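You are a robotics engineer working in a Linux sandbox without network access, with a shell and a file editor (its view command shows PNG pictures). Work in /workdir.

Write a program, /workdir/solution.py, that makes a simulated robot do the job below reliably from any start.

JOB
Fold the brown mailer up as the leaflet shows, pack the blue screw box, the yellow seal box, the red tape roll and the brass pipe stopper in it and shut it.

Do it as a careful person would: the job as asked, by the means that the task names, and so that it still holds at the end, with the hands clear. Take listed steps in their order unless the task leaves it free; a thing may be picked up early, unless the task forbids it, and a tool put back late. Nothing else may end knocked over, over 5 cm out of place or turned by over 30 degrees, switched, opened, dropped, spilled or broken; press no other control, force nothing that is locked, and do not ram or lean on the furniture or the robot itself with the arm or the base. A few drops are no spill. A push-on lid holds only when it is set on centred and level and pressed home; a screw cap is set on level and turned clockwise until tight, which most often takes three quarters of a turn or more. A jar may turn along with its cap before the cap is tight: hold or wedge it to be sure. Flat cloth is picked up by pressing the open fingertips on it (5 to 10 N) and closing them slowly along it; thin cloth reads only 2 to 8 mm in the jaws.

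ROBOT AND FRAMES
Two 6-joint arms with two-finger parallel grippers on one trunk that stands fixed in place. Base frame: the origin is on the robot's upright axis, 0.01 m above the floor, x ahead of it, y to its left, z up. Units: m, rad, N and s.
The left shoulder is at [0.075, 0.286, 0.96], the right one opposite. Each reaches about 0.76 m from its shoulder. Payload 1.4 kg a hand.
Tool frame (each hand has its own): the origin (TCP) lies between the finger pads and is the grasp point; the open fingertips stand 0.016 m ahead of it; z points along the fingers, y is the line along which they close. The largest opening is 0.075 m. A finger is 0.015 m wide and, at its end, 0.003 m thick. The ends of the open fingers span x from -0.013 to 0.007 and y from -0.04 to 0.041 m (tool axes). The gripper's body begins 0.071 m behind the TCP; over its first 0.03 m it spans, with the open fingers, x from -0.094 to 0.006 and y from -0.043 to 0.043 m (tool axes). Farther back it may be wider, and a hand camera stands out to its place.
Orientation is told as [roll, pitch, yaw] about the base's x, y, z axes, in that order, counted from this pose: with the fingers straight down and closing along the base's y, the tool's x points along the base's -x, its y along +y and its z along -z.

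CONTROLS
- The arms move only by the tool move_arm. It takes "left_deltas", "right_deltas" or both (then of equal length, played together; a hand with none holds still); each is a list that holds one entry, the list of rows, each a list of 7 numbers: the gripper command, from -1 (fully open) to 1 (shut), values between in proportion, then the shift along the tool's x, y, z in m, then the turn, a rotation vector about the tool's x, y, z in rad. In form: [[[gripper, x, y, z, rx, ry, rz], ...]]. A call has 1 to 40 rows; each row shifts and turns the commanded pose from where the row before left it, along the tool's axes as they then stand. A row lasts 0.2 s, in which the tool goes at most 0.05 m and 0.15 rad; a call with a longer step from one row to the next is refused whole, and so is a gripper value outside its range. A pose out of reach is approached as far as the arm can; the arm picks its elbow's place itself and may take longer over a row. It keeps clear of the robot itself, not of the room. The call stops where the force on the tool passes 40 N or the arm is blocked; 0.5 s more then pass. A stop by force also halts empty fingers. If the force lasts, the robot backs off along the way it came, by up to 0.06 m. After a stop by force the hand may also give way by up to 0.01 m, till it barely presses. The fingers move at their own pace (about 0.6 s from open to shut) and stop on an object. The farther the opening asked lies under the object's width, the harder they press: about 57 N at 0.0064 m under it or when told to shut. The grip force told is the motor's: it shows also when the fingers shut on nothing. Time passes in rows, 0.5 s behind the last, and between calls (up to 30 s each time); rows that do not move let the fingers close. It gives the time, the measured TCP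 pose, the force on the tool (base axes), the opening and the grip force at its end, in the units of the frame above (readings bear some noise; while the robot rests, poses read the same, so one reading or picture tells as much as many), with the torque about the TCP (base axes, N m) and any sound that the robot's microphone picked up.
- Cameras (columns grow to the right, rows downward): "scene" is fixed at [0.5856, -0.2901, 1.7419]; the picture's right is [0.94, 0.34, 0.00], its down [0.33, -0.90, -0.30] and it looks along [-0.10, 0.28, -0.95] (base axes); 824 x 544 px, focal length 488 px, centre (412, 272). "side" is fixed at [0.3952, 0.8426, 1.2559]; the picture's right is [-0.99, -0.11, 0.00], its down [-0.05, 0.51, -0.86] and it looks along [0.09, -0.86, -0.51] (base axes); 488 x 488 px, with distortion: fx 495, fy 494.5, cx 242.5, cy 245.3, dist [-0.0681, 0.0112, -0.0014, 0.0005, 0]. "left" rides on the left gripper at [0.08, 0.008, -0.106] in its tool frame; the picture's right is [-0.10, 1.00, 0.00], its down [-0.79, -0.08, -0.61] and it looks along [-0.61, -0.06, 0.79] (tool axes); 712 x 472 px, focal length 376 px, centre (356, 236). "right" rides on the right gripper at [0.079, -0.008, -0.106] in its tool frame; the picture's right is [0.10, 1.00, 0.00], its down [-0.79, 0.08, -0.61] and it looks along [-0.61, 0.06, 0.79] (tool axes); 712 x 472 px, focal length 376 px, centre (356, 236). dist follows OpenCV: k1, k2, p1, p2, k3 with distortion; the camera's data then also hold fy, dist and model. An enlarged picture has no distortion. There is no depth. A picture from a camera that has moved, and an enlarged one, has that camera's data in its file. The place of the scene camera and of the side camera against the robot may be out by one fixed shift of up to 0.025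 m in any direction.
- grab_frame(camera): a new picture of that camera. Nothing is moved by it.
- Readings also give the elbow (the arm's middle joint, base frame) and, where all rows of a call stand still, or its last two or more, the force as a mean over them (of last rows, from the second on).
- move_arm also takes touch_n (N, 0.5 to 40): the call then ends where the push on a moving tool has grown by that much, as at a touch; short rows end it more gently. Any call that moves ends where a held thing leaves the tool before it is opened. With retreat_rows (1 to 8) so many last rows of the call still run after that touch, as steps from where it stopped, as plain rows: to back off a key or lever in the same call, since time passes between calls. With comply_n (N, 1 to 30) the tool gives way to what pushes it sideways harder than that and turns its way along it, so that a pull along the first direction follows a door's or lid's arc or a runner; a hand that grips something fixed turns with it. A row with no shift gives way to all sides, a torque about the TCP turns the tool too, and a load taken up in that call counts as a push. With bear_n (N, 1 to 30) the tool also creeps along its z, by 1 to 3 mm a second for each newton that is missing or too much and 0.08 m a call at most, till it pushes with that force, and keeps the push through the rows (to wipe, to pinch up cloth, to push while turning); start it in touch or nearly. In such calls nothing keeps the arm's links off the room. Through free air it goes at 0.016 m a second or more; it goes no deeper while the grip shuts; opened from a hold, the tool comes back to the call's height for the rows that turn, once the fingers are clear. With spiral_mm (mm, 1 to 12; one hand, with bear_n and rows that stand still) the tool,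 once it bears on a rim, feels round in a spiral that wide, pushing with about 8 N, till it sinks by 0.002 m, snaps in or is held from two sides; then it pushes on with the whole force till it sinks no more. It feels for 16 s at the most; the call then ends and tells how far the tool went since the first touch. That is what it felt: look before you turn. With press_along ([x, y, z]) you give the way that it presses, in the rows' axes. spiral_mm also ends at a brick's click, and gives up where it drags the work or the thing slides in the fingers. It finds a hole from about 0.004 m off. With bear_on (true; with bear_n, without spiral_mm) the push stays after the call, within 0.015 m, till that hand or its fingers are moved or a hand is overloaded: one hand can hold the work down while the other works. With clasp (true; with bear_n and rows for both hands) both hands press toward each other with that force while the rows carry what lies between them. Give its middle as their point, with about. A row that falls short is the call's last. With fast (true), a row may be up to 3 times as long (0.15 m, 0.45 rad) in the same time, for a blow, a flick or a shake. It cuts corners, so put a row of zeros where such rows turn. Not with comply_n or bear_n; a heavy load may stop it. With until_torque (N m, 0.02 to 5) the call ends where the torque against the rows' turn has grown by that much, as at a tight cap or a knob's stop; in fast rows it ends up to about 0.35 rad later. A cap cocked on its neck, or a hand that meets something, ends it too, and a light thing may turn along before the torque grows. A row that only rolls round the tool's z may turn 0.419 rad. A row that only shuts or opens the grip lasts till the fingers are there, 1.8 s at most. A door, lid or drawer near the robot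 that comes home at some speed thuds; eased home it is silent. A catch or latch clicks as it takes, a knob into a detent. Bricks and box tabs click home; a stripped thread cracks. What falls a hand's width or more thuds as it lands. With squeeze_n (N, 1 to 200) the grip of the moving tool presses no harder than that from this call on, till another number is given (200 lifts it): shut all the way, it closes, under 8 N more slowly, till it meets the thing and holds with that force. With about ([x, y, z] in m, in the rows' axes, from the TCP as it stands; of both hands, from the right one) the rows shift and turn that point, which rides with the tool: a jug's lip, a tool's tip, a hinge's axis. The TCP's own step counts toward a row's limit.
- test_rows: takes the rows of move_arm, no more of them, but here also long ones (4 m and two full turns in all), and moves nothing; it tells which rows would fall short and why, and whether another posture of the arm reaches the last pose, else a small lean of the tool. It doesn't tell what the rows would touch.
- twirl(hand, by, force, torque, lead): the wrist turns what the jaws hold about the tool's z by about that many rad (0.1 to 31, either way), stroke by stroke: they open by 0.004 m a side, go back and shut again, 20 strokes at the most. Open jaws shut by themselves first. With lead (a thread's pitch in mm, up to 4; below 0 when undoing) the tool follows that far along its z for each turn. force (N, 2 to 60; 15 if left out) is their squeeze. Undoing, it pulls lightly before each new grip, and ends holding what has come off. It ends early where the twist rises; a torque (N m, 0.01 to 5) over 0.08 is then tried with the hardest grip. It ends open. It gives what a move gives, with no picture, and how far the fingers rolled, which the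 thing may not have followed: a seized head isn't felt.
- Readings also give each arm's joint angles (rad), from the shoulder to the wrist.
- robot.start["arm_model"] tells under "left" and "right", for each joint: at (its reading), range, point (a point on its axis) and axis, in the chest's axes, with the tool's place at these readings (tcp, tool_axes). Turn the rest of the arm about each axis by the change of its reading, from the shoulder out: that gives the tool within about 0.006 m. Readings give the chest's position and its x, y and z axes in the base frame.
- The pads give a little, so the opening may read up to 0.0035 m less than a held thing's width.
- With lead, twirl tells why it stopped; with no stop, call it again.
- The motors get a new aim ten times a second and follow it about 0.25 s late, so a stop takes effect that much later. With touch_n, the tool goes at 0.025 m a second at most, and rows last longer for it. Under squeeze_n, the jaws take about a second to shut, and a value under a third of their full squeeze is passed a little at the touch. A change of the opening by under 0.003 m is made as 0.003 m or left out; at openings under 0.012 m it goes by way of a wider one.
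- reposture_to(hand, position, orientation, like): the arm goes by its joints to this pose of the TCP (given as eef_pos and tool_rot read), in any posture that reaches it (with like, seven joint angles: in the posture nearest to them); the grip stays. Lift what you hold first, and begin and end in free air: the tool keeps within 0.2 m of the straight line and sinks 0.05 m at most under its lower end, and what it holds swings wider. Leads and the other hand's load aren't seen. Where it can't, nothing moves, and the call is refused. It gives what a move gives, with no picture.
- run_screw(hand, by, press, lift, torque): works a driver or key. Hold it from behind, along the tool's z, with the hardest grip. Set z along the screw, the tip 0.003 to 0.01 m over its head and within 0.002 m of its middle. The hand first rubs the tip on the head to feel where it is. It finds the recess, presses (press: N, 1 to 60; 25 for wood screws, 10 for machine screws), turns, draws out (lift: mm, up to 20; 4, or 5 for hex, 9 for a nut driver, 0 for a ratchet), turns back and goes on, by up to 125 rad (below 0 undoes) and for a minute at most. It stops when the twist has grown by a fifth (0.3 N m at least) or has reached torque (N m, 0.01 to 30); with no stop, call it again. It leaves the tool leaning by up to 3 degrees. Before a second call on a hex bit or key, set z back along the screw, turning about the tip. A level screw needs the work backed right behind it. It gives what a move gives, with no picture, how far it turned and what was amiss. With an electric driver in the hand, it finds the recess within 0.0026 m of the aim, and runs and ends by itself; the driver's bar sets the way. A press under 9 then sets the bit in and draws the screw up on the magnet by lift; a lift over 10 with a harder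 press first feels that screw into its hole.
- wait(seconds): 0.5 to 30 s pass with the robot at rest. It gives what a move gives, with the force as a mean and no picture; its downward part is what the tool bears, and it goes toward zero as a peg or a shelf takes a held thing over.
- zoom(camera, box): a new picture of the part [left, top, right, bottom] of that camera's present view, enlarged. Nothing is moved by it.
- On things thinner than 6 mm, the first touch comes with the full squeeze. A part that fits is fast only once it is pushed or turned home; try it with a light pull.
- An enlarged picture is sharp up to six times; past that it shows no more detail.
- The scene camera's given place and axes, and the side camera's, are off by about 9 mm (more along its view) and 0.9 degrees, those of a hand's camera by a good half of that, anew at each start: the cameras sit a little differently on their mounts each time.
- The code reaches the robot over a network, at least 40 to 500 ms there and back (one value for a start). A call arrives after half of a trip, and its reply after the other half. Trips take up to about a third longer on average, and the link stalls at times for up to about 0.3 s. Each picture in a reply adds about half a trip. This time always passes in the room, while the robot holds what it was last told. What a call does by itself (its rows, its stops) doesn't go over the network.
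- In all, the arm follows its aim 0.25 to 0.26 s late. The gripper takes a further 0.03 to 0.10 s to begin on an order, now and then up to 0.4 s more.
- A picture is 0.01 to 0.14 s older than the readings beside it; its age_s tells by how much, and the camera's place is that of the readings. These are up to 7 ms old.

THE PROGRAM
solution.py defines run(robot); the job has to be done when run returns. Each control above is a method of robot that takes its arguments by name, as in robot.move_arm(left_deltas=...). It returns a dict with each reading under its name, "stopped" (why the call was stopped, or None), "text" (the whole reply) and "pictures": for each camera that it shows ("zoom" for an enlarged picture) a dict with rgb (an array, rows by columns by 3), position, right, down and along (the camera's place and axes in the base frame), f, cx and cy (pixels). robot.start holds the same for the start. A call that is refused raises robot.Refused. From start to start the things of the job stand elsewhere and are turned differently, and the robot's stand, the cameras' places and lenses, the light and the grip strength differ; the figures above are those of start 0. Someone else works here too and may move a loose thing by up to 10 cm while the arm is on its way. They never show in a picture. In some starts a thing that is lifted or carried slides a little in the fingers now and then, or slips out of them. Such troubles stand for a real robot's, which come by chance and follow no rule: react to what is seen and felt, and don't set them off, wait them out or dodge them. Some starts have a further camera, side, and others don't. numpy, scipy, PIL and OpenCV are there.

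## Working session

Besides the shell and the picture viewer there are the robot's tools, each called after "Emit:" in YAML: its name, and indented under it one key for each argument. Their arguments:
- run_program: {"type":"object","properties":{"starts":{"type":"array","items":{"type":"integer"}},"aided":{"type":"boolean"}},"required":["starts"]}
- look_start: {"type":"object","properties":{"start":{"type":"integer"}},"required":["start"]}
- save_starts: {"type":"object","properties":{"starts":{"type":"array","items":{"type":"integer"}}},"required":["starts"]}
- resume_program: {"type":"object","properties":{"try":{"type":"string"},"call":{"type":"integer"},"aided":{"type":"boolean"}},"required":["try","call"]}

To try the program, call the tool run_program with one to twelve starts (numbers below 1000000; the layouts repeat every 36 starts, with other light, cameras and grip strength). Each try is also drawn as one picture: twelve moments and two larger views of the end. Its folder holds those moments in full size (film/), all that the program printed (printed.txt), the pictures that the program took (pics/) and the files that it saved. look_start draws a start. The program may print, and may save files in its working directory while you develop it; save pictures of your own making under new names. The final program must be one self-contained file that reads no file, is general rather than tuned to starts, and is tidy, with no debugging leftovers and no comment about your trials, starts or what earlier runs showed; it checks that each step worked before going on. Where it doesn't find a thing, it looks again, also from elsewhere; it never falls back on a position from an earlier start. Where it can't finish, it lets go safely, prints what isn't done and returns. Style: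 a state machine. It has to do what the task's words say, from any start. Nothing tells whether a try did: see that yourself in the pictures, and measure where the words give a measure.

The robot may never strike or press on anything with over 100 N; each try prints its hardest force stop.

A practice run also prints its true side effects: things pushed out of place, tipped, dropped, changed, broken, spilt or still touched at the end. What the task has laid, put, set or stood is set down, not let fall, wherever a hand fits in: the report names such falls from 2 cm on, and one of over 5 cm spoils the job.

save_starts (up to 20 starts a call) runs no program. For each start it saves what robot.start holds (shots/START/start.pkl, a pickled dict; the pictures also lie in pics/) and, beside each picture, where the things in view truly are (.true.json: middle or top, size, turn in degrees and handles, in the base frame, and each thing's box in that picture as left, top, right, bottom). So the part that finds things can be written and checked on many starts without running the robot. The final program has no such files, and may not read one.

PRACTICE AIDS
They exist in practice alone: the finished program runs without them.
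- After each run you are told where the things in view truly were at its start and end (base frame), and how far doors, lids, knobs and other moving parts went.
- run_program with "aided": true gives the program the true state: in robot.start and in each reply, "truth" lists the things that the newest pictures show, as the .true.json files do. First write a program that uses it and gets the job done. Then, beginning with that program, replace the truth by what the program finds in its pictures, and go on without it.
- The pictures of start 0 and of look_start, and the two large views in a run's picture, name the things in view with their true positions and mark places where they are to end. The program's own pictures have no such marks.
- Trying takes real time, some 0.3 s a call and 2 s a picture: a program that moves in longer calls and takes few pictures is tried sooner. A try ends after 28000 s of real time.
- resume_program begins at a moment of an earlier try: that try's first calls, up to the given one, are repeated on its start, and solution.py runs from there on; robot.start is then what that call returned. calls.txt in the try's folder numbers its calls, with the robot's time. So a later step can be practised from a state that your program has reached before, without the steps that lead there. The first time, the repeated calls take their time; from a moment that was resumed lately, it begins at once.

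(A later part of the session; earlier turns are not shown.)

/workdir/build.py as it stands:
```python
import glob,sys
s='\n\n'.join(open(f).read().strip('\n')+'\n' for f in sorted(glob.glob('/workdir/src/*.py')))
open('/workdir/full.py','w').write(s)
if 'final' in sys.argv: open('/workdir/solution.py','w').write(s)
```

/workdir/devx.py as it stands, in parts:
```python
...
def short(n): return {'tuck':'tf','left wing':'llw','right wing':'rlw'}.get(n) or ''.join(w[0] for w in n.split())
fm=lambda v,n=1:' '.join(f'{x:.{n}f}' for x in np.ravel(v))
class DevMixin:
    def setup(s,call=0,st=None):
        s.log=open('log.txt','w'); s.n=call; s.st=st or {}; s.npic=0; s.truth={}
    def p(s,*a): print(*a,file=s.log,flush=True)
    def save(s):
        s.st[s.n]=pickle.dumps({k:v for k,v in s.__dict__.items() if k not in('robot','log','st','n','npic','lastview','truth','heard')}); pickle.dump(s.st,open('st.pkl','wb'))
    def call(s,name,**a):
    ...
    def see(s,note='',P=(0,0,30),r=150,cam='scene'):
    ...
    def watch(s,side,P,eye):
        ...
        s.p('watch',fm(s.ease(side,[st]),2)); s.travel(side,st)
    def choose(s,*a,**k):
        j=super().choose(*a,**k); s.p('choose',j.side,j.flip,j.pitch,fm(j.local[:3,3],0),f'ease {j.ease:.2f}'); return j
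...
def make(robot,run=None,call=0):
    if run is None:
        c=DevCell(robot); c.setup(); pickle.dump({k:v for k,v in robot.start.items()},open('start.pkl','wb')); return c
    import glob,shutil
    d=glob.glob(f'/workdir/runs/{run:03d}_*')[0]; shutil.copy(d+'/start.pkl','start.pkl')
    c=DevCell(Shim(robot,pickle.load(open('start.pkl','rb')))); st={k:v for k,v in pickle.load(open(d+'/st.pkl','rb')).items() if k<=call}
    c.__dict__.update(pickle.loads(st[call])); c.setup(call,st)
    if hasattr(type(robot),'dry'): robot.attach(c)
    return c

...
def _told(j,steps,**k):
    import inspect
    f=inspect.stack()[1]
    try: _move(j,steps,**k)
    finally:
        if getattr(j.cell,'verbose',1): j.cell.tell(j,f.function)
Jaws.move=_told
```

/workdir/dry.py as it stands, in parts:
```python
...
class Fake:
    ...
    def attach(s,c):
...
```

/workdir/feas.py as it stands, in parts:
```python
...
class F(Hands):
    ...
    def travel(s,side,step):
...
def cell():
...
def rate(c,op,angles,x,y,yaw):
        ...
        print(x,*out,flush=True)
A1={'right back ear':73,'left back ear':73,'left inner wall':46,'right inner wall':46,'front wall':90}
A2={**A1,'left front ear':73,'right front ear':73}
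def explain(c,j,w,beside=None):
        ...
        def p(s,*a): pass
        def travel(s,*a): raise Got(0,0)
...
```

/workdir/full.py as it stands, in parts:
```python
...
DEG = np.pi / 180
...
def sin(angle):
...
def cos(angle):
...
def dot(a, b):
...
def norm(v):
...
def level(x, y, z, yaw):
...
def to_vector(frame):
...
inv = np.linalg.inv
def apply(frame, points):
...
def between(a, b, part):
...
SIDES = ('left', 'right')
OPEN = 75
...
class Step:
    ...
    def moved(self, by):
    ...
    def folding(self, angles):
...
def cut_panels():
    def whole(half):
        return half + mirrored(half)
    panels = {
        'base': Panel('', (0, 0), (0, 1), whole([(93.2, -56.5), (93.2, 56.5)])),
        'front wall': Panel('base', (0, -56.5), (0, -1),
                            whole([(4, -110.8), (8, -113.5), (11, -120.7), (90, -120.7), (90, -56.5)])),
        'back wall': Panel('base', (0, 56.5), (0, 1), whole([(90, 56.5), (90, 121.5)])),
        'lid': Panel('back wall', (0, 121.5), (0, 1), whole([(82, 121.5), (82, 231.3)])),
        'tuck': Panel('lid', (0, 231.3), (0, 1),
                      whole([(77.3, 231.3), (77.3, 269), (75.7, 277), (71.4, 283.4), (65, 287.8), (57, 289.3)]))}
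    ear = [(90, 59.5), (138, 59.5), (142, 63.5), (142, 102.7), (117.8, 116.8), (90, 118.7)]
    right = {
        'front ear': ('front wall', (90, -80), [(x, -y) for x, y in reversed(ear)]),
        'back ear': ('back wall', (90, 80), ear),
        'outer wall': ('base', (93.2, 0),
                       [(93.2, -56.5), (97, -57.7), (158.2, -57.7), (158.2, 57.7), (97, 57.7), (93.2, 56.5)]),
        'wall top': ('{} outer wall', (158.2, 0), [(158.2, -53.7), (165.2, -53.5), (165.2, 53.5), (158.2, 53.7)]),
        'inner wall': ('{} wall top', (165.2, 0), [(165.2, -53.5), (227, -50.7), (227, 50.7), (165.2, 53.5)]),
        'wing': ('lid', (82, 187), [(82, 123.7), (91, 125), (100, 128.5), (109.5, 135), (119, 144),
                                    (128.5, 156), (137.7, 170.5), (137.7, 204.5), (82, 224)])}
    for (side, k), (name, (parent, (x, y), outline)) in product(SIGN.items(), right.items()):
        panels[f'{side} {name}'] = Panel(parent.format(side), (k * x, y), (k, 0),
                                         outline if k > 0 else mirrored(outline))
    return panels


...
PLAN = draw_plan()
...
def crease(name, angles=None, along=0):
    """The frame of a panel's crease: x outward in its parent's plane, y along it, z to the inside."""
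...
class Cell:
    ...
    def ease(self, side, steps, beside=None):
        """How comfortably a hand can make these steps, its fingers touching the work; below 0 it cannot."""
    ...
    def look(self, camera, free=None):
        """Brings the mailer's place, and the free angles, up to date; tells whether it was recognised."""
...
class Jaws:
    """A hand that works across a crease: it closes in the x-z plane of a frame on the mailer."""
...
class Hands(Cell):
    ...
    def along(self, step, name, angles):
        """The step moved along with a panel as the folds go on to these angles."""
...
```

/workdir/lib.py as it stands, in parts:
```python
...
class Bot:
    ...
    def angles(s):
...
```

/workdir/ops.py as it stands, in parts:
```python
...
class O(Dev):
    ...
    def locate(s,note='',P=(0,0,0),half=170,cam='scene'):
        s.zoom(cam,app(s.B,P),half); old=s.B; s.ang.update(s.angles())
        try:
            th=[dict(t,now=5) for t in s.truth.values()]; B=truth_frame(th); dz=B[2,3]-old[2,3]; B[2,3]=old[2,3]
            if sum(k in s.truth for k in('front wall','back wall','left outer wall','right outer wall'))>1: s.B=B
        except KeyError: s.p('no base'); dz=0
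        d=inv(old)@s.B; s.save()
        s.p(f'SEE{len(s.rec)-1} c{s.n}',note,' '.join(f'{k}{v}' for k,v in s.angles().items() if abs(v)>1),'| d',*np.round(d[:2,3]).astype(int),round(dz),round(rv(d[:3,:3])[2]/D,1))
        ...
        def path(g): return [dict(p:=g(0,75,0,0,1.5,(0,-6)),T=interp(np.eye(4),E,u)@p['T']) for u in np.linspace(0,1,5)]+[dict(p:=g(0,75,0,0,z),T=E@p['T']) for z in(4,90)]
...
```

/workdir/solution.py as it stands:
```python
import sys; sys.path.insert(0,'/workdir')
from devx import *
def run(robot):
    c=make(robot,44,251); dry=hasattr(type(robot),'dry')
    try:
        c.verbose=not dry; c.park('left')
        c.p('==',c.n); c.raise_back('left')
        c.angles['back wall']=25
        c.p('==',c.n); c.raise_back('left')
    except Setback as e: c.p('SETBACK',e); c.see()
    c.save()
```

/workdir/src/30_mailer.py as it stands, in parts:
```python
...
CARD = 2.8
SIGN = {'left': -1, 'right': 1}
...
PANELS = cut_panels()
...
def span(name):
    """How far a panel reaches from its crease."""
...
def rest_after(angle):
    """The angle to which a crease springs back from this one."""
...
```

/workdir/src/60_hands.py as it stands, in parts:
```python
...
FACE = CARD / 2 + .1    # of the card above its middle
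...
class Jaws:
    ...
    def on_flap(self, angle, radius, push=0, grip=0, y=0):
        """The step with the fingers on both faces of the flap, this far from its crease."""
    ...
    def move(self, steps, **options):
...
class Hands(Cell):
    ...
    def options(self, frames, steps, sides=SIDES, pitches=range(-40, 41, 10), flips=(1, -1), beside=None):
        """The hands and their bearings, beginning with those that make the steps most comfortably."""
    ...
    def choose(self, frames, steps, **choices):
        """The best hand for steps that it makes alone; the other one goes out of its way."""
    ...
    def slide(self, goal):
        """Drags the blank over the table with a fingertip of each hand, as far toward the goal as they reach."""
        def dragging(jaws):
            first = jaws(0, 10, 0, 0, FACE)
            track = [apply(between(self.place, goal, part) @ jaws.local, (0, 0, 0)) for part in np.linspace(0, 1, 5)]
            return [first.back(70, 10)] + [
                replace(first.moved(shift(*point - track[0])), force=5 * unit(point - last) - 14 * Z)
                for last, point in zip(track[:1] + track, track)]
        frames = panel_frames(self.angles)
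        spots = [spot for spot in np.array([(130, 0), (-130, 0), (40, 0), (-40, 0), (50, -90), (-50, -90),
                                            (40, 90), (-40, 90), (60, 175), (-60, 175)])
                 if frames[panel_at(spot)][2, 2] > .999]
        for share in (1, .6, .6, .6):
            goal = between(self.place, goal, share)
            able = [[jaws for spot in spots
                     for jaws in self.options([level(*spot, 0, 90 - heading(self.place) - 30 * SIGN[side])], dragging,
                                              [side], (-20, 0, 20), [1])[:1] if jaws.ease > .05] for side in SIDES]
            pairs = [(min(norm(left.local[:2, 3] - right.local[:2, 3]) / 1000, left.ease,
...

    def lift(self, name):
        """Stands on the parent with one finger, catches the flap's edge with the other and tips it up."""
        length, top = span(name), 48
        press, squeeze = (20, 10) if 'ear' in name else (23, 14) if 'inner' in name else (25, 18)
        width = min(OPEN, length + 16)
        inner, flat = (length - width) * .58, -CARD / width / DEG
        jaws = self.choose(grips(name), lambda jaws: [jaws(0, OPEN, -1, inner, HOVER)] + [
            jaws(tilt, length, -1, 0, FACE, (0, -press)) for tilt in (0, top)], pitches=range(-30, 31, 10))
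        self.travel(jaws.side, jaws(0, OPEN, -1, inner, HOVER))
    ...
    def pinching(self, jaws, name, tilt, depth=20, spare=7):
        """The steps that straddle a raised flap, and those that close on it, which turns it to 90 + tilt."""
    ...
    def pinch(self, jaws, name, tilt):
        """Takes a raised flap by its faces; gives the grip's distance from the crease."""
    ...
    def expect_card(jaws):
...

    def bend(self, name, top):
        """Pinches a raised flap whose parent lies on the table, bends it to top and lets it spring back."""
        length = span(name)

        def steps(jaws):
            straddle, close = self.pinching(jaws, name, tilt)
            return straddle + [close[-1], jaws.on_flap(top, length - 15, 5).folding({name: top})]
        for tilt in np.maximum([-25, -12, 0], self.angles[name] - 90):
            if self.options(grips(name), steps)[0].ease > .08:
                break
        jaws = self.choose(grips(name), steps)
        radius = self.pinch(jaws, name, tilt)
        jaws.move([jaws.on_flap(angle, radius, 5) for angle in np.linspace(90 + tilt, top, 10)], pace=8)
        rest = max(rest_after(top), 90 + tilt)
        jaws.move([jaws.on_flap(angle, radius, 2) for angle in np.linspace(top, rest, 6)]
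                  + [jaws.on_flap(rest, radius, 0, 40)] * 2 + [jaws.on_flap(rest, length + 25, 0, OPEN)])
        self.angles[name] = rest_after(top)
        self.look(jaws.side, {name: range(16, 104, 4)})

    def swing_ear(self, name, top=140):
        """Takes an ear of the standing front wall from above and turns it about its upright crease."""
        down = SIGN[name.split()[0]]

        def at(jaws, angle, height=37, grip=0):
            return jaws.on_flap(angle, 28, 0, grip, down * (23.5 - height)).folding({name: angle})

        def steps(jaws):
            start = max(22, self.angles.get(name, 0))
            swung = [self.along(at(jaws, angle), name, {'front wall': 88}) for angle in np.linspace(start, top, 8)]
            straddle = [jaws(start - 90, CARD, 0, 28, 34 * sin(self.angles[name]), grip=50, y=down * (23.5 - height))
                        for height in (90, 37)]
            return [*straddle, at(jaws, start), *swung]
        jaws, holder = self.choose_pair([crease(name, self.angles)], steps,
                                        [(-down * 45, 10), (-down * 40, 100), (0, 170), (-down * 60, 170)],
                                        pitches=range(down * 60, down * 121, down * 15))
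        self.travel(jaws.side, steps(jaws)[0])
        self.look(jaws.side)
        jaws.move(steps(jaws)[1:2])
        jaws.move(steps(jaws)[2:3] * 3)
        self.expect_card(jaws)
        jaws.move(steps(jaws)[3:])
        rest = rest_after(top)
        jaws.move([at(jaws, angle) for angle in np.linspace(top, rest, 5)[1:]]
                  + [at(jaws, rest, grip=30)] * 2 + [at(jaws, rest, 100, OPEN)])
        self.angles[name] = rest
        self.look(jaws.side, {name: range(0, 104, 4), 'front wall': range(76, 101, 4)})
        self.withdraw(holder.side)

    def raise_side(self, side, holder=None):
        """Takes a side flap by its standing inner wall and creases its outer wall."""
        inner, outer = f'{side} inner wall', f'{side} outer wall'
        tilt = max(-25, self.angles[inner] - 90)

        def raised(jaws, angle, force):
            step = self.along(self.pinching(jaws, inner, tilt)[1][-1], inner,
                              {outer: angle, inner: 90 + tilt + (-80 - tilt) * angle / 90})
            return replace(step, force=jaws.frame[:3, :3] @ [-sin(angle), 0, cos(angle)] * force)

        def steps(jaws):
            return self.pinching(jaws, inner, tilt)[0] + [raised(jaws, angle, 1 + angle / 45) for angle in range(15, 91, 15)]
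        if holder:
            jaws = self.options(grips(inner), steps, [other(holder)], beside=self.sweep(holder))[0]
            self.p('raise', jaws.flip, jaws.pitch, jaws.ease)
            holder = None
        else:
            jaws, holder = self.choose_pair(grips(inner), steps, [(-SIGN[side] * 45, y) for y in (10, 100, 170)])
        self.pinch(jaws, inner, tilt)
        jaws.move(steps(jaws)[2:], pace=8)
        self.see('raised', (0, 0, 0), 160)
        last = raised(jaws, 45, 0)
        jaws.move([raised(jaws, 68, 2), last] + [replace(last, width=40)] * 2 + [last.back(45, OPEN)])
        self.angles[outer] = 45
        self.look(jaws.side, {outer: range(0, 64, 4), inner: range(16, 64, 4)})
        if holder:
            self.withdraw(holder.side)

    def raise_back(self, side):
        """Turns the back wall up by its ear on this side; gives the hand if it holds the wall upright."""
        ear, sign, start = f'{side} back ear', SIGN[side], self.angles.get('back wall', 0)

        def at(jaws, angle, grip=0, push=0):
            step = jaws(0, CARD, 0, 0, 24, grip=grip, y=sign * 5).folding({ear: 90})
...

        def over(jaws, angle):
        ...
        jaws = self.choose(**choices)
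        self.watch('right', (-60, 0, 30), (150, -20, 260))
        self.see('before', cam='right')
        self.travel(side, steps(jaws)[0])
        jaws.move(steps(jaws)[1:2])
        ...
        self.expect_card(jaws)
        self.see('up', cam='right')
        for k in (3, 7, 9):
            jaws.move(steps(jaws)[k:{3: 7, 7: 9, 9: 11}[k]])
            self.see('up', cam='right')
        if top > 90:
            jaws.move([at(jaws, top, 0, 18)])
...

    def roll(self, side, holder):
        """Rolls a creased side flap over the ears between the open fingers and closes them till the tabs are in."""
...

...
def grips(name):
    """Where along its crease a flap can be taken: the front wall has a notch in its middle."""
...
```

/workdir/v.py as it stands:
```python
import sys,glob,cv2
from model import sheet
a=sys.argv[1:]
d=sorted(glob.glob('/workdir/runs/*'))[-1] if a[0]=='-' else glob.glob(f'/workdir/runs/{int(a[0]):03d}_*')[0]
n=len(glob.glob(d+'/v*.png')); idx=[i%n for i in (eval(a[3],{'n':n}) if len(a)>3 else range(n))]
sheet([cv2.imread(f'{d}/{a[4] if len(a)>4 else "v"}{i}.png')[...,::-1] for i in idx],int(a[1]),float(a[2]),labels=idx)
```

```bash
cd /workdir && ./lg; python3 v.py - 3 0.62 "[0,1,2,3,4,6,7,9,10]" r
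```

```text
  c252 travel err 2.0 3.0 1.9 0.5 0.2 -0.6
== 252
  c253 travel err -2.0 4.3 2.7 -0.0 -0.0 -0.5
choose left 1 5 -90 80 0 ease 0.17
watch 0.78
S0 c255 before fw75 lfe71 liw28 low43 rbe72 rfe71 riw28 row43
 c257 raise_back in -26.6 -3.7 26.0 out 23.6 25.9 a-0.1 w50.2 F -0 1 -1
 c258 raise_back in -0.5 -3.0 26.0 out 1.8 26.0 a-0.1 w2.3 F 1 2 -0
S1 c259 up fw75 lbe90 lfe71 liw28 low42 rfe71
 c260 raise_back in -3.7 7.8 34.7 out -1.4 34.6 a-0.9 w2.3 F -0 -2 12
S2 c261 up bw26 fw75 lbe89 lfe71 liw28 low42 rfe71
 c262 raise_back in -2.2 17.6 37.6 out 0.1 37.6 a-0.7 w2.3 F 0 -2 9
S3 c263 up bw43 fw75 lbe89 lfe71 liw28 low42 rfe71
 c264 raise_back in -2.6 30.6 37.3 out -0.3 37.3 a-0.8 w2.3 F 0 -2 9
S4 c265 up bw60 fw75 lbe89 lfe71 liw28 low42 rfe71
 c266 raise_back in -30.3 25.2 89.4 out 29.7 89.4 a-0.0 w60.0 F 0 1 -0
V5 c267 0.14/21 d -0 5 2 -1 bw=51/1 | bw25 fw75 lbe72 lfe71 liw28 low42 rfe71 riw28 row42
== 267
  c268 travel err -2.2 3.9 2.6 0.2 -0.0 -0.6
choose left 1 34 -90 78 10 ease 0.13
watch 0.78
S6 c270 before bw25 fw75 lbe72 lfe71 liw28 low42 rfe71 riw28 row42
 c272 raise_back in -26.8 -6.5 26.6 out 23.4 26.6 a-0.1 w50.2 F -1 -2 -2
 c273 raise_back in -2.9 -6.5 27.8 out -0.6 27.8 a-0.1 w2.3 F -0 -3 2
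S7 c274 up bw24 fw75 lbe90 lfe70 liw28 low40 rfe71
 c275 raise_back in -4.1 10.5 37.0 out -1.8 36.9 a-0.5 w2.3 F -0 -5 10
S8 c276 up bw26 fw75 lbe89 lfe70 liw28 low40 rfe71
 c277 raise_back in -5.8 21.6 38.4 out -3.5 38.4 a-0.9 w2.3 F -2 -4 6
S9 c278 up bw44 fw75 lbe89 lfe70 liw28 low40 rfe71
 c279 raise_back in -4.1 35.3 37.9 out -1.8 37.9 a-0.6 w2.3 F 0 -3 10
S10 c280 up bw61 fw75 lbe88 lfe70 liw28 low40 rfe71
  c281 !! left hand out of reach, approached as far as the arm can: row 7 (row 7: the arm would meet the other arm; short by 0.006 m and 0.087 rad)
 c281 raise_back in -3.4 25.5 39.4 out -1.1 39.4 a-0.3 w2.3 F -1 -0 2
SETBACK a pose was out of reach
S11 c282  bw44 fw75 lbe89 lfe70 liw28 low40 rfe71
```

View /workdir/pics/m.png

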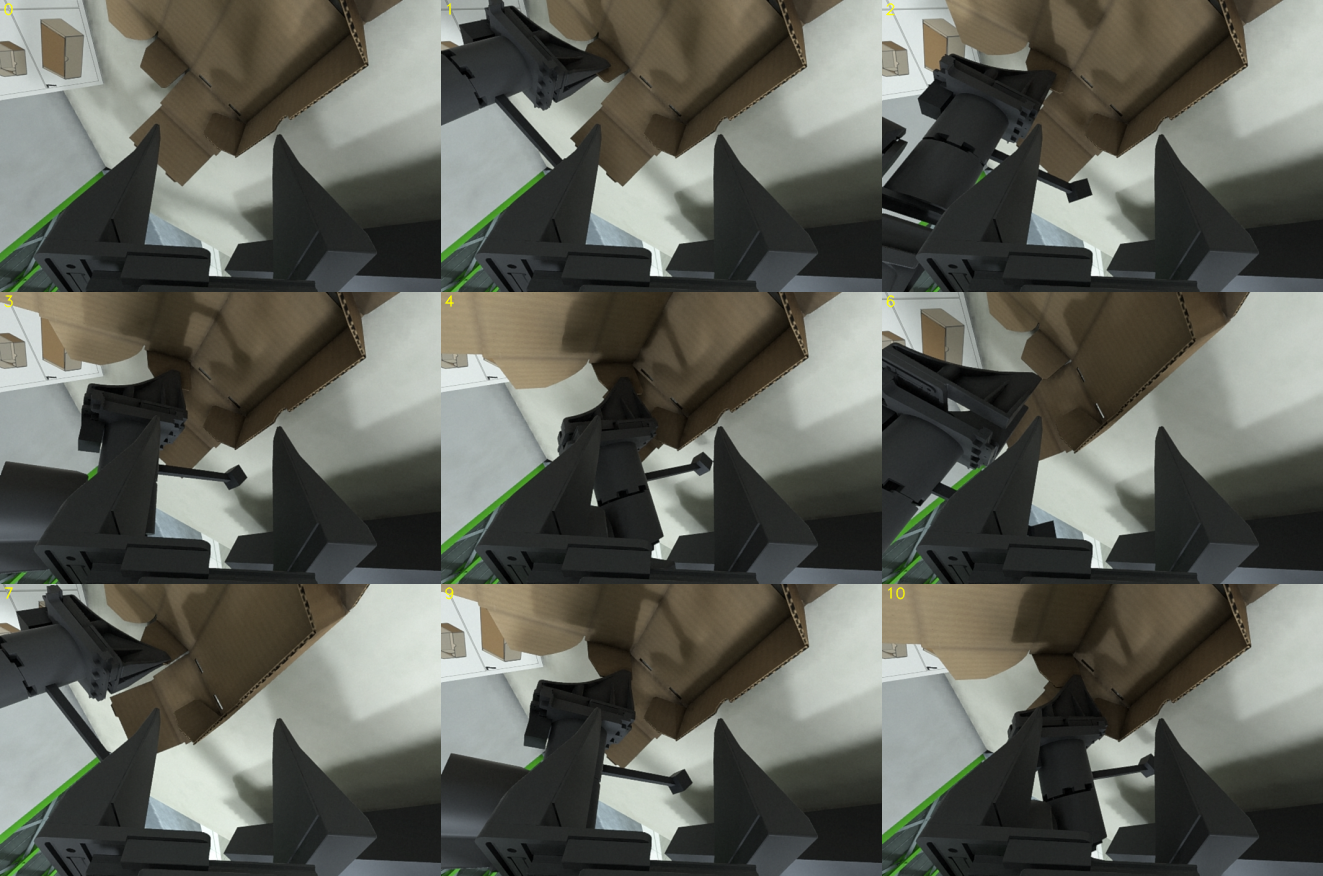

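```bash
cd /workdir
cat > /tmp/f2.py <<'E'
import sys; sys.path.insert(0,'/workdir')
from feas import *
c=cell()
A3={'right back ear':86,'left back ear':86,'left front ear':84,'right front ear':84,'front wall':87,'right outer wall':43,'left outer wall':43,'left inner wall':28,'right inner wall':28}
def rng(side,es,x,y,yaw,v=0):
    c.place=level(x,y,752,yaw); c.angles=A3; ear=es+' back ear'; sign=SIGN[es]
    best=0
    for flip in (1,-1):
      for lean in range(-20,51,5):
        j=Jaws(c,side,crease(ear),flip,-sign*lean)
        at=lambda a:replace(c.along(j(0,CARD,0,0,24,grip=0,y=sign*5).folding({ear:90}),'back wall',{'back wall':a}),force=-8*Z)
        if c.ease(side,[at(0)])<.05: continue
        for a in range(best+5,95,5):
            if c.ease(side,[at(a)])<.05:
                if v: print(a,explain(c,j,[at(a)]))
                break
            best=a
    return best
for side,es in (('left','left'),('right','right')):
  print(side,es)
  for x in (360,390,420,450):
    print(x,*[' '.join(f'{rng(side,es,x,y,yaw):2d}' for y in (-40,20,80,140))+' |' for yaw in (-45,-60,-70,-80,-90)])
rng('left','left',418,105,-90,1)
E
python3 /tmp/f2.py
```

```text
left left
360 90 90 90 85 | 80 80 75 75 | 75 75 75 70 | 70 70 75 75 | 65 65 70 70 |
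390 90 90 90 90 | 80 85 85 80 | 70 75 75 75 | 65 65 70 70 | 60 65 65 65 |
420 90 90 90 90 | 75 75 75 75 | 65 65 70 70 | 60 65 65 65 | 50 60 60 65 |
450 85 85 85 80 | 65 70 70 70 | 55 65 65 65 | 50 55 60 60 | 45 50 55 60 |
right right
360 55 45 15  0 | 60 50 45  0 | 65 55 50 15 | 65 60 55 45 | 70 65 60 50 |
390 50 15  0  0 | 55 45 15  0 | 55 50 45  0 | 60 55 45 15 | 65 60 55 15 |
420 15  0  0  0 | 45 15  0  0 | 50 45  0  0 | 55 50 15  0 | 60 55 45  0 |
450  0  0  0  0 | 15  0  0  0 | 45 15  0  0 | 50 15  0  0 | 50 45 15  0 |
20 left 1 -20 -90 80 0 e0.00 lee 0.91 trunk 116 oth 116 card 2 q 27 122 -8 101 13 27 122 -8 101 13
50 left 1 -15 -90 80 0 e0.00 lee 0.44 trunk 74 oth 74 card -9 q 31 148 -63 110 10 31 148 -63 110 10
55 left 1 -10 -90 80 0 e0.00 lee 0.43 trunk 71 oth 71 card -10 q 31 149 -63 110 10 31 149 -63 110 10
60 left 1 -5 -90 80 0 e0.00 lee 0.42 trunk 68 oth 68 card -10 q 31 150 -64 110 10 31 150 -64 110 10
65 left 1 0 -90 80 0 e0.00 lee 0.41 trunk 66 oth 66 card -11 q 31 150 -65 110 10 31 150 -65 110 10
70 left 1 5 -90 80 0 e0.00 lee 0.39 trunk 62 oth 62 card -12 q 31 151 -65 110 10 31 151 -65 110 10
```

```bash
cd /workdir && python3 - <<'E'
s=open('/workdir/src/60_hands.py').read()
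s=s.replace("""        self.see('up', cam='right')
        for k in (3, 7, 9):
            jaws.move(steps(jaws)[k:{3: 7, 7: 9, 9: 11}[k]])
            self.see('up', cam='right')
""","""        jaws.move(steps(jaws)[3:])
""").replace("""        self.watch('right', (-60, 0, 30), (150, -20, 260))
        self.see('before', cam='right')
""","")
a=s.index("    def bend(self"); b=s.index("    def swing_ear")
s=s[:a]+'''    def bend(self, name, top):
        """Pinches a raised flap whose parent lies on the table, turns it over and presses it down to top."""
        length, turned = span(name), 130

        def pressing(jaws, angle, tilt, width, radius, share=1):
            """The outer fingertip stands on the flap's back."""
            along, back = np.array([cos(angle), sin(angle)]), np.array([sin(angle), -cos(angle)])
            force = -(back + .6 * sin(angle) * along) * share * moment(name, angle) / radius
            return jaws(tilt, width, 1, *radius * along + FACE * back, force).folding({name: angle})

        def steps(jaws):
            straddle, close = self.pinching(jaws, name, tilt)
            return straddle + [close[-1], jaws.on_flap(turned, length - 18, 5).folding({name: turned}),
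                               pressing(jaws, top, 8, 30, length - 18)]
        for tilt in np.maximum([-25, -12, 0], self.angles[name] - 90):
            if self.options(grips(name), steps)[0].ease > .08:
                break
        jaws = self.choose(grips(name), steps)
        radius = self.pinch(jaws, name, tilt)
        jaws.move([jaws.on_flap(angle, radius, 5) for angle in np.linspace(90 + tilt, turned, 10)], pace=8)
        jaws.move([pressing(jaws, *part, radius) for part in np.linspace((turned, 36, 13), (top, 8, 30), 7)], spin=3)
        self.see('iron', apply(jaws.local, (0, 0, 0)), 100)
        rest = rest_after(top)
        jaws.move([pressing(jaws, angle, 8, width, radius, share)
                   for angle, width, share in np.linspace((top, 30, 1), (rest, 45, 0), 7)[1:]]
                  + [jaws(0, OPEN, 0, 0, length + 25)])
        self.angles[name] = rest
        self.look(jaws.side, {name: range(16, 112, 4)})

'''+s[b:]
a=s.index("    def raise_back(self"); b=s.index("    def roll(self")
s=s[:a]+'''    def raise_back(self, side, hold):
        """Turns the back wall upright by its ear on this side, and holds it there or lets it spring back."""
        ear, sign, start = f'{side} back ear', SIGN[side], self.angles.get('back wall', 0)

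        def at(jaws, angle, grip=0, push=0):
            step = jaws(0, CARD, 0, 0, 24, grip=grip, y=sign * 5).folding({ear: 90})
            return replace(self.along(step, 'back wall', {'back wall': angle}), force=-push * Z)

        def over(jaws, angle):
            return at(replace(jaws, pitch=sign * (15 - angle)), angle).back(55, 60)

        def steps(jaws):
            return [over(jaws, start), at(jaws, start, 44), at(jaws, start),
                    *(at(jaws, angle, 0, 8) for angle in np.linspace(start, 91, 8))]
        jaws = self.choose([crease(ear, self.angles)], steps, sides=[side], pitches=[-sign * k for k in (35, 39, 43, 47)])
        self.travel(side, steps(jaws)[0])
        jaws.move(steps(jaws)[1:2])
        jaws.move(steps(jaws)[2:3] * 3)
        self.expect_card(jaws)
        jaws.move(steps(jaws)[3:])
        self.see('up', (0, 0, 0), 160)
        if hold:
            jaws.move([at(jaws, 91, 0, 18)])
            self.angles.update({ear: 90, 'back wall': 90})
            return jaws
        rest = rest_after(90)
        jaws.move([at(jaws, angle, 0, 3) for angle in np.linspace(90, rest, 4)]
                  + [at(jaws, rest, 40)] * 2 + [over(jaws, rest)])
        self.angles['back wall'] = rest
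        self.look(side, {'back wall': range(0, 60, 4)})

'''+s[b:]
open('/workdir/src/60_hands.py','w').write(s)
s=open('/workdir/src/30_mailer.py').read()
s+='''

def moment(name, angle):
    """The N mm that it takes to bend a crease on to this angle."""
    length = np.ptp(dot(np.array(PANELS[name].outline), PANELS[name].outward[::-1]))
    return 2.8 * length * (angle - rest_after(angle)) * DEG
'''
open('/workdir/src/30_mailer.py','w').write(s)
E
python3 build.py; cat > /tmp/f1.py <<'E'
import sys; sys.path.insert(0,'/workdir')
from feas import *
from multiprocessing import Pool
ops=[];A={}
for n in ('left back ear','right back ear','left inner wall','right inner wall','front wall'):
    ops.append((short(n),lambda c,n=n:c.lift(n),dict(A))); A[n]=20
    if 'inner' not in n: ops.append((short(n).upper(),lambda c,n=n:c.bend(n,163),dict(A))); A[n]=88
A['left front ear']=A['right front ear']=-24
ops.append(('BW ',lambda c:c.raise_back('left',0),dict(A)))
def f(s):
    c=cell(); r=[(rate(c,op,a,*s)[0],n) for n,op,a in ops]; e,n=min(r); return f'{n:3s}'+(' .' if e<0 else f'{e*100:02.0f}')
ys=(0,50,100,150); yaws=(-35,-45,-55); xs=(350,380,410,440)
print(ys,yaws)
with Pool(2) as p:
  for x in xs: print(x,*[' '.join(p.map(f,[(x,y,yaw) for y in ys]))+' |' for yaw in yaws],flush=True)
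E
time python3 /tmp/f1.py
```

```text
(0, 50, 100, 150) (-35, -45, -55)
350 BW  . liw . liw . liw . | liw . liw . liw . liw . | liw . BW  . BW  . BW  . |
380 liw . liw . liw . liw . | liw . liw . liw . liw . | liw . liw . liw . liw . |
410 liw . liw . liw02 riw . | liw . liw . liw . liw . | BW  . BW  . BW  . BW  . |
440 liw . rbe . rbe . riw . | liw02 rbe . rbe . BW  . | BW  . BW  . BW  . BW  . |
real	0m26.375s
user	0m49.046s
sys	0m0.250s
```

```bash
cd /workdir && cat > /tmp/f1.py <<'E'
import sys; sys.path.insert(0,'/workdir')
from feas import *
from multiprocessing import Pool
ops=[];A={}
for n in ('left inner wall','right inner wall','left back ear','right back ear','front wall'):
    ops.append((short(n),lambda c,n=n:c.lift(n),dict(A))); A[n]=20
for n in ('left back ear','right back ear','front wall'):
    ops.append((short(n).upper(),lambda c,n=n:c.bend(n,163),dict(A))); A[n]=88
A['left front ear']=A['right front ear']=-24
ops.append(('BW ',lambda c:c.raise_back('left',0),dict(A)))
def f(s):
    c=cell(); r=[(rate(c,op,a,*s),n) for n,op,a in ops]; return f'{s} '+' '.join(f'{n}:'+(' . ' if e<0 else f'{j.side[0]}{e*100:02.0f}') for (e,j),n in r)
with Pool(2) as p:
  for l in p.map(f,[(x,y,yaw) for yaw in (-35,-48,-65) for x in (350,380,410) for y in (0,60,120)]): print(l)
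E
time python3 /tmp/f1.py
```

```text
(350, 0, -35) liw: .  riw:r49 lbe:r27 rbe:r54 fw:l26 LBE:r14 RBE:r41 FW:l18 BW : . 
(350, 60, -35) liw: .  riw:r56 lbe:r15 rbe:l33 fw:l44 LBE:r24 RBE:r37 FW:l30 BW :l04
(350, 120, -35) liw: .  riw:r32 lbe:l08 rbe:l39 fw:l44 LBE:l09 RBE:r37 FW:l17 BW :l06
(380, 0, -35) liw:l02 riw:r55 lbe:r34 rbe:r24 fw:l25 LBE:r25 RBE:r37 FW:l14 BW :l00
(380, 60, -35) liw:l07 riw:r35 lbe:r23 rbe:r39 fw:l35 LBE:r09 RBE:r36 FW:l24 BW :l14
(380, 120, -35) liw:l10 riw:r51 lbe:l11 rbe:l34 fw:l47 LBE:l11 RBE:r30 FW:l32 BW :l25
(410, 0, -35) liw:r06 riw:r27 lbe:r37 rbe:r45 fw:l36 LBE:r24 RBE:r20 FW:l30 BW :l09
(410, 60, -35) liw:l06 riw:r50 lbe:r42 rbe: .  fw:l45 LBE:r27 RBE:r34 FW:l19 BW :l17
(410, 120, -35) liw:l13 riw:r19 lbe:l03 rbe:l23 fw:l45 LBE:r18 RBE:l21 FW:l21 BW :l28
(350, 0, -48) liw:l03 riw:r35 lbe:r21 rbe:r29 fw:l28 LBE:r15 RBE:r45 FW:l16 BW : . 
(350, 60, -48) liw:l07 riw:r56 lbe:r08 rbe:l30 fw:l37 LBE:l09 RBE:r19 FW:l21 BW : . 
(350, 120, -48) liw:l10 riw:r32 lbe:l14 rbe:l31 fw:l37 LBE:l09 RBE:r26 FW:l21 BW : . 
(380, 0, -48) liw: .  riw:r56 lbe:r40 rbe:r52 fw:l28 LBE:r17 RBE:r55 FW:l14 BW :l17
(380, 60, -48) liw:l09 riw:r36 lbe:r27 rbe:l26 fw:l28 LBE:r17 RBE:r44 FW:l14 BW :l16
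(380, 120, -48) liw:l12 riw:r52 lbe:l18 rbe:l25 fw:l28 LBE:l17 RBE:r37 FW:l15 BW :l12
(410, 0, -48) liw:r00 riw:r28 lbe:r27 rbe:r19 fw:l30 LBE:r37 RBE:r28 FW:l26 BW :l13
(410, 60, -48) liw:l05 riw:r54 lbe:r19 rbe:r40 fw:l31 LBE:r27 RBE:r37 FW:l32 BW :l13
(410, 120, -48) liw:l14 riw:r23 lbe:l12 rbe:l19 fw:l28 LBE:l22 RBE:r37 FW:l32 BW :l08
(350, 0, -65) liw:l01 riw:r49 lbe:r34 rbe:r51 fw:l24 LBE:l15 RBE:r53 FW:l11 BW : . 
(350, 60, -65) liw:l14 riw:r54 lbe:r15 rbe:l37 fw:l23 LBE:l19 RBE:r51 FW:l11 BW : . 
(350, 120, -65) liw:l16 riw:l20 lbe:l27 rbe:l21 fw:l23 LBE:l19 RBE:r37 FW:l11 BW : . 
(380, 0, -65) liw: .  riw:r44 lbe:r38 rbe:r47 fw:l24 LBE:r29 RBE:r45 FW:l09 BW : . 
(380, 60, -65) liw:l16 riw:r50 lbe:l21 rbe:r46 fw:l23 LBE:l24 RBE:r41 FW:l09 BW : . 
(380, 120, -65) liw:l18 riw:l21 lbe:l27 rbe:l20 fw:l23 LBE:l29 RBE:r34 FW:l09 BW : . 
(410, 0, -65) liw:r04 riw:r33 lbe:r42 rbe:r34 fw:l22 LBE:r12 RBE:r21 FW:l26 BW : . 
(410, 60, -65) liw:l15 riw:r45 lbe:l15 rbe:r36 fw:l23 LBE:l37 RBE:r19 FW:l24 BW : . 
(410, 120, -65) liw:l23 riw:r45 lbe:l44 rbe:l21 fw:l20 LBE:l20 RBE:r12 FW:l24 BW : . 
real	0m15.573s
user	0m27.416s
sys	0m0.172s
```

```bash
cd /workdir && python3 - <<'E'
s=open('/workdir/src/60_hands.py').read()
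s=s.replace("def swing_ear(self, name, top=140):","def swing_ear(self, name, top=160):")
s=s.replace("""        def at(jaws, angle, height=37, grip=0):
            return jaws.on_flap(angle, 28, 0,""","""        def at(jaws, angle, height=38, grip=0):
            return jaws.on_flap(angle, 33, 0,""").replace("CARD, 0, 28, 34 * sin","CARD, 0, 33, 34 * sin").replace("for height in (90, 37)]","for height in (90, 38)]")
s=s.replace("[(-down * 45, 10), (-down * 40, 100), (0, 170), (-down * 60, 170)]","[(-down * 45, 5), (-down * 90, 5), (-down * 125, 5)]")
s=s.replace("[(-SIGN[side] * 45, y) for y in (10, 100, 170)]","[(-SIGN[side] * x, 5) for x in (25, 50)]")
s=s.replace("for k in (35, 39, 43, 47)]","for k in range(31, 48, 4)]")
s=s.replace("[(130, 0), (-130, 0), (40, 0), (-40, 0),","[(130, 0), (-130, 0), (60, 0), (-60, 0),")
open('/workdir/src/60_hands.py','w').write(s)
s=open('/workdir/devx.py').read()
s=s.replace("    def choose(s,*a,**k):","""    def go(c,x,y,yaw):
        g=level(x,y,c.height,yaw); v,c.verbose=c.verbose,0
        for i in range(5):
            d=to_vector(inv(g)@c.place)
            if norm(d[:2])<10 and abs(d[5])<4: break
            c.slide(g); c.p('at',fm(to_vector(c.place),0))
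        c.verbose=v
    def lifts(c,*names):
        for n in names:
            for i in range(3):
                c.p('==',n,c.n); c.lift(n)
                if c.dry: c.angles[n]=19
                if c.angles.get(n,0)>14: break
    def choose(s,*a,**k):""",1).replace("s.npic=0; s.truth={}","s.npic=0; s.truth={}; s.dry=False; s.verbose=0").replace("'truth','heard')","'truth','heard','dry')").replace("if hasattr(type(robot),'dry'): robot.attach(c)","if hasattr(type(robot),'dry'): robot.attach(c); c.dry=True").replace("if getattr(j.cell,'verbose',1):","if getattr(j.cell,'verbose',1) and (not j.cell.dry or 'v' in sys.argv):")
open('/workdir/devx.py','w').write(s)
E
python3 build.py; cat > solution.py <<'E'
import sys; sys.path.insert(0,'/workdir')
from devx import *
def run(robot):
    c=make(robot,36,39); c.height=755.2
    for a in c.arms.values(): a.tip=Z*17.2
    try:
        c.go(390,90,-47)
        c.lifts('left inner wall','right inner wall','left back ear','right back ear','front wall')
        c.verbose=1
        for n,t in (('left back ear',163),('right back ear',163),('front wall',158)): c.p('==',n,c.n); c.bend(n,t)
        c.angles['left front ear']=c.angles['right front ear']=-24
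        c.p('==',c.n); c.raise_back('left',False); c.p('==',c.n)
        if not c.dry: c.save(); return
        c.go(418,105,-90)
        for s in SIDES: c.p('==',s,c.n); c.swing_ear(s+' front ear')
        for s in SIDES[::-1]: c.p('==',c.n); c.raise_side(s)
        c.p('==',c.n); c.raise_back('left',True)
        c.p('==',c.n); c.roll('right','left')
    except Setback as e: c.p('SETBACK',e); c.see()
    c.save()
E
python3 dry.py | grep -v == | tail -22
```

```text
slide 1 0.28692333470807146 (array([-60., 175.]), 0) (array([ 50., -90.]), 20)
at 390 90 755 -0 0 -47
choose left 1 10 -165 0 0 ease 0.11
choose right -1 20 165 0 0 ease 0.54
choose left -1 -20 -90 80 0 ease 0.09
choose left 1 10 90 80 0 ease 0.28
choose left -1 0 -35 -56 0 ease 0.34
choose left -1 -30 -90 80 0 ease 0.17
choose right -1 40 90 80 0 ease 0.37
choose left -1 10 35 -56 0 ease 0.21
choose left 1 39 -90 80 0 ease 0.14
SETBACK the hands cannot drag the blank
dry ok 117 4
```

Emit:
resume_program:
  try: "036_start33"
  call: 39
  aided: true

```text
start 33: the program ran to its end; ended at 365 s after 107 calls; force stops 0; side effects: none; picture: runs/046_start33/film.png
truly, at the start (base frame, m): brown mailer middle [0.355, 0.037, 0.753], turned -67.0 degrees; blue screw box middle [0.567, -0.235, 0.764], turned 122.0 degrees; brown mailer inside top [0.359, 0.039, 0.755], turned -67.0 degrees; yellow seal box middle [0.546, -0.317, 0.764], turned 122.0 degrees; red tape roll middle [0.655, -0.261, 0.764], turned 118.0 degrees; brass pipe stopper middle [0.627, -0.192, 0.766], turned 118.0 degrees; brown mailer front wall middle [0.274, 0.002, 0.753], turned to 0.0 degrees (shut 90.0, open 0.0); brown mailer left front ear middle [0.23, 0.109, 0.753], turned to -0.0 degrees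 (shut 90.0, open 0.0); brown mailer left outer wall middle [0.306, 0.153, 0.753], turned to -0.0 degrees (shut 90.0, open 0.0); brown mailer left wall top middle [0.292, 0.186, 0.753], turned to 0.0 degrees (shut 90.0, open 0.0); brown mailer right front ear middle [0.32, -0.103, 0.753], turned to -0.0 degrees (shut 90.0, open 0.0); brown mailer back wall middle [0.438, 0.072, 0.753], turned to -0.0 degrees (shut 90.0, open 0.0); brown mailer left inner wall middle [0.279, 0.219, 0.753], turned to 0.0 degrees (shut 90.0, open 0.0); brown mailer left back ear middle [0.391, 0.177, 0.753], turned to 0.0 degrees (shut 90.0, open 0.0); brown mailer right outer wall middle [0.405, -0.079, 0.753], turned to -0.0 degrees (shut 90.0, open 0.0); brown mailer right inner wall middle [0.432, -0.145, 0.753], turned to 0.0 degrees (shut 90.0, open 0.0)
truly, at the end (base frame, m): brown mailer middle [0.412, 0.117, 0.753], turned -44.0 degrees; blue screw box middle [0.567, -0.235, 0.764], turned 122.0 degrees; brown mailer inside top [0.415, 0.12, 0.755], turned -44.0 degrees; yellow seal box middle [0.546, -0.317, 0.764], turned 122.0 degrees; red tape roll middle [0.655, -0.261, 0.764], turned 118.0 degrees; brass pipe stopper middle [0.627, -0.192, 0.766], turned 118.0 degrees; brown mailer left back ear middle [0.392, 0.226, 0.792], turned to 89.3 degrees (shut 90.0, open 0.0); brown mailer left lid wing middle [0.439, 0.299, 0.829], turned to 0.1 degrees (shut 90.0, open 0.0); brown mailer left outer wall middle [0.321, 0.204, 0.753], turned to 0.1 degrees (shut 90.0, open 0.0); brown mailer left front ear middle [0.286, 0.151, 0.784], turned to -0.9 degrees (shut 90.0, open 0.0); brown mailer back wall middle [0.469, 0.176, 0.774], turned to 38.6 degrees (shut 90.0, open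 0.0); brown mailer left wall top middle [0.295, 0.228, 0.754], turned to -0.0 degrees (shut 90.0, open 0.0); brown mailer left inner wall middle [0.271, 0.251, 0.766], turned to 23.1 degrees (shut 90.0, open 0.0); brown mailer lid middle [0.516, 0.226, 0.829], turned to 0.4 degrees (shut 90.0, open 0.0); brown mailer front wall middle [0.369, 0.072, 0.785], turned to 79.1 degrees (shut 90.0, open 0.0); brown mailer right back ear middle [0.522, 0.103, 0.792], turned to 92.1 degrees (shut 90.0, open 0.0)
truly, parts that move: brown mailer front wall turns from 90 (shut) to 0 (open) degrees: 0 at the start, 0 to 140.6 on the way, 79.1 at the end; brown mailer left front ear turns from 90 (shut) to 0 (open) degrees: -0 at the start, -8.6 to 0.1 on the way, -0.9 at the end; brown mailer left outer wall turns from 90 (shut) to 0 (open) degrees: -0 at the start, -0.1 to 0.4 on the way, 0.1 at the end; brown mailer left wall top turns from 90 (shut) to 0 (open) degrees: 0 at the start, 0 to 0.4 on the way, -0 at the end; brown mailer right front ear turns from 90 (shut) to 0 (open) degrees: -0 at the start, -8.6 to 0.1 on the way, -0.9 at the end; brown mailer back wall turns from 90 (shut) to 0 (open) degrees: -0 at the start, -0.1 to 90.5 on the way, 38.6 at the end; brown mailer left inner wall turns from 90 (shut) to 0 (open) degrees: 0 at the start, 0 to 53.1 on the way, 23.1 at the end; brown mailer left back ear turns from 90 (shut) to 0 (open) degrees: 0 at the start, 0 to 170.7 on the way, 89.3 at the end
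```

```bash
cd /workdir && ./lg 130
```

```text
slide 1 0.28692333470807146 (array([-60., 175.]), 0) (array([ 50., -90.]), 20)
V0 c49 0.98/135 d 1 -10 -2 -3 | 
at 384 82 753 -0 0 -50
slide 1 0.28692333470807146 (array([-60., 175.]), 0) (array([ 50., -90.]), 0)
V1 c60 0.94/146 d 0 1 -2 -0 | 
at 391 91 753 -0 0 -47
== left inner wall 60
choose left 1 10 -165 0 0 ease 0.11
V2 c63 0.91/124 d 0 -3 1 -0 | 
V3 c70 0.88/134 d -2 -0 -0 0 liw=24/56 | liw24
== right inner wall 70
choose right -1 20 165 0 0 ease 0.54
V4 c73 0.84/214 d 7 0 -1 0 | 
V5 c80 0.86/192 d -1 -0 -1 -0 riw=24/40 | riw24
== left back ear 80
choose left -1 -20 -90 80 0 ease 0.08
V6 c84 0.90/97 d -3 -0 3 -0 | liw24
V7 c91 0.94/118 d -1 1 1 1 lbe=18/31 | lbe17 liw24
== right back ear 91
choose left 1 10 90 80 0 ease 0.29
V8 c93 0.74/124 d 3 -2 -0 -0 | riw24
V9 c100 0.76/138 d -7 -0 0 -0 rbe=16/30 | rbe16 riw24
== front wall 100
choose left -1 0 -35 -56 0 ease 0.31
V10 c102 0.94/133 d -2 -2 0 -0 | lbe17 liw24
V11 c109 0.92/136 d -0 0 1 0 fw=21/52 | fw22 lbe18 liw23
== left back ear 109
choose left -1 -20 -90 80 0 ease 0.13
 c111 pinch in 23.1 1.6 16.0 out 51.3 2.7 a-25.2 w31.2 F 0 1 1
 c112 pinch in 17.1 0.6 37.1 out 19.2 36.2 a-24.8 w2.3 F 2 1 4
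 c113 pinch in 17.1 0.7 37.5 out 19.2 36.6 a-24.8 w2.3 F 1 -1 0
 c114 bend in -32.1 -0.5 32.7 out -30.6 33.9 a39.5 w1.9 F -3 1 8
 c115 bend in -76.2 7.6 4.1 out -45.9 7.4 a6.2 w30.4 F -3 -0 0
S12 c116 iron fw22 lbe171 liw23 rbe16
 c117 bend in -39.3 0.5 78.9 out 35.6 79.2 a0.2 w74.9 F -1 0 -1
V13 c118 0.88/172 d 12 -0 -1 -0 lbe=91/38 | fw22 lbe91 liw23
== right back ear 118
choose right -1 40 90 80 0 ease 0.35
 c122 pinch in 29.0 0.6 18.3 out 56.2 5.7 a-24.9 w30.0 F 2 1 -1
 c123 pinch in 22.2 1.7 40.4 out 24.7 39.3 a-24.8 w2.7 F 1 2 3
 c124 pinch in 19.4 1.5 41.5 out 21.4 40.5 a-25.4 w2.3 F 2 -0 5
 c125 bend in -32.9 1.9 37.4 out -31.4 38.7 a40.0 w1.9 F -2 -3 8
 c126 bend in -67.0 -9.2 4.4 out -37.4 8.9 a8.5 w30.0 F 2 -1 4
S14 c127 iron fw22 lbe90 rbe170 riw24
 c128 bend in -36.3 1.9 81.5 out 38.6 81.5 a0.0 w74.9 F -0 2 -1
V15 c129 0.82/218 d -16 1 -0 0 rbe=93/34 | fw22 lbe90 rbe92 riw24
== front wall 129
choose left -1 10 35 -56 0 ease 0.17
 c132 pinch in 26.5 1.9 19.6 out 59.2 4.3 a-25.2 w36.1 F -0 -0 0
 c133 pinch in 18.1 0.3 40.5 out 20.8 39.3 a-25.5 w3.0 F 0 -1 1
 c134 pinch in 17.2 0.3 41.0 out 19.6 39.9 a-25.7 w2.7 F -0 -2 1
 c135 bend in -30.1 -0.3 32.5 out -28.0 34.3 a39.5 w2.7 F 0 -2 6
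 c136 bend in -67.1 0.1 12.7 out -36.7 17.7 a9.3 w30.8 F 2 2 16
S16 c137 iron fw141 lbe90 lfe-9 rbe92 rfe-9 riw24
 c138 bend in -35.7 1.0 88.9 out 39.2 89.3 a0.3 w74.9 F 0 -1 1
V17 c139 0.90/146 d -2 30 1 2 fw=78/21 | fw79 lbe90 rbe92 riw24
== 139
choose left 1 35 -90 80 0 ease 0.12
 c141 raise_back in -23.4 -2.9 27.5 out 20.3 27.4 a-0.1 w43.7 F 1 1 0
 c142 raise_back in -1.9 -3.2 27.3 out 0.4 27.3 a0.2 w2.3 F 0 0 0
 c143 raise_back in -3.3 54.0 26.7 out -1.0 26.7 a-0.3 w2.3 F -0 0 7
S18 c144 up bw90 fw79 lbe89 liw23 rbe92
 c145 raise_back in -32.1 36.8 92.1 out 27.9 91.7 a-0.4 w60.0 F -1 -1 0
V19 c146 0.60/128 d 1 2 -2 1 bw=50/22 | bw39 fw79 lbe89 liw23 rbe92
== 146
```

```bash
cd /workdir
python3 - <<'E'
s=open('/workdir/src/60_hands.py').read()
s=s.replace("        length, turned = span(name), 130\n","        length = span(name)\n")
s=s.replace("-(back + .6 * sin(angle) * along)","-(back + .8 * sin(angle) * along)")
s=s.replace("""        for tilt in np.maximum([-25, -12, 0], self.angles[name] - 90):
            if self.options(grips(name), steps)[0].ease > .08:""","""        for turned, tilt in product((150, 140, 130), np.maximum([-25, -12, 0], self.angles[name] - 90)):
            if self.options(grips(name), steps)[0].ease > .08:""")
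s=s.replace("""        jaws.move([pressing(jaws, *part, radius) for part in np.linspace((turned, 36, 13), (top, 8, 30), 7)], spin=3)
""","""        self.p('turned', turned, tilt)
        jaws.move([pressing(jaws, *part, radius) for part in np.linspace((turned, turned - 98, 13), (top, 8, 30), 7)],
                  spin=3)
""")
s=s.replace("    def lift(self, name):",'''    def tow(self, goal):
        """Draws the mailer over the table to the goal by its standing front wall."""
        def steps(jaws):
            over, beside, held = (jaws.on_flap(self.angles['front wall'], radius, 0, grip)
                                  for radius, grip in ((95, 50), (40, 44), (40, 0)))
            ways = [between(self.place, goal, part) @ inv(self.place) for part in np.linspace(0, 1, 6)]
            return [over, beside, *(held.moved(way) for way in ways), beside.moved(ways[-1]), over.moved(ways[-1])]
        jaws = self.choose(grips('front wall'), steps, pitches=range(-20, 21, 10))
        path = steps(jaws)
        self.travel(jaws.side, path[0])
        jaws.move(path[1:2])
        jaws.move(path[2:3] * 3)
        self.expect_card(jaws)
        jaws.move(path[3:-2] + path[-3:-2] * 2 + path[-2:-1] * 2 + path[-1:])
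        self.place = goal

    def lift(self, name):''')
open('/workdir/src/60_hands.py','w').write(s)
E
python3 build.py; cat > solution.py <<'E'
import sys; sys.path.insert(0,'/workdir')
from devx import *
def run(robot):
    c=make(robot,46,129)
    try:
        c.verbose=1
        for n,t in (('front wall',158),): c.p('==',n,c.n); c.bend(n,t)
        c.angles['left front ear']=c.angles['right front ear']=-24
        c.verbose=0
        c.p('==',c.n); c.raise_back('left',False); c.p('==',c.n); c.angles['back wall']=39
        c.tow(level(418,105,c.height,-90)); c.see()
        for s in SIDES: c.p('==',s,c.n); c.swing_ear(s+' front ear')
        for s in SIDES[::-1]: c.p('==',c.n); c.raise_side(s)
        c.verbose=1
        c.p('==',c.n); c.raise_back('left',True)
        c.p('==',c.n); c.roll('right','left')
    except Setback as e: c.p('SETBACK',e); c.see()
    c.save()
E
python3 dry.py | grep -v == | tail -22
```

```text
choose left -1 40 35 -56 0 ease 0.13
turned 150 -12.0
choose left 1 39 -90 80 0 ease 0.17
choose left -1 0 -35 -56 0 ease 0.46
pair left 1 -90 -90 -58 23 ease 0.65 | right -1 40 125 5 0 ease 0.21 |
pair right -1 90 90 -58 23 ease 0.18 | left 1 -40 -125 5 0 ease 0.10 |
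pair right -1 40 165 0 0 ease 0.49 | left 1 -40 -25 5 0 ease 0.03 |
SETBACK the hands do not reach the work together
dry ok 177 6
```

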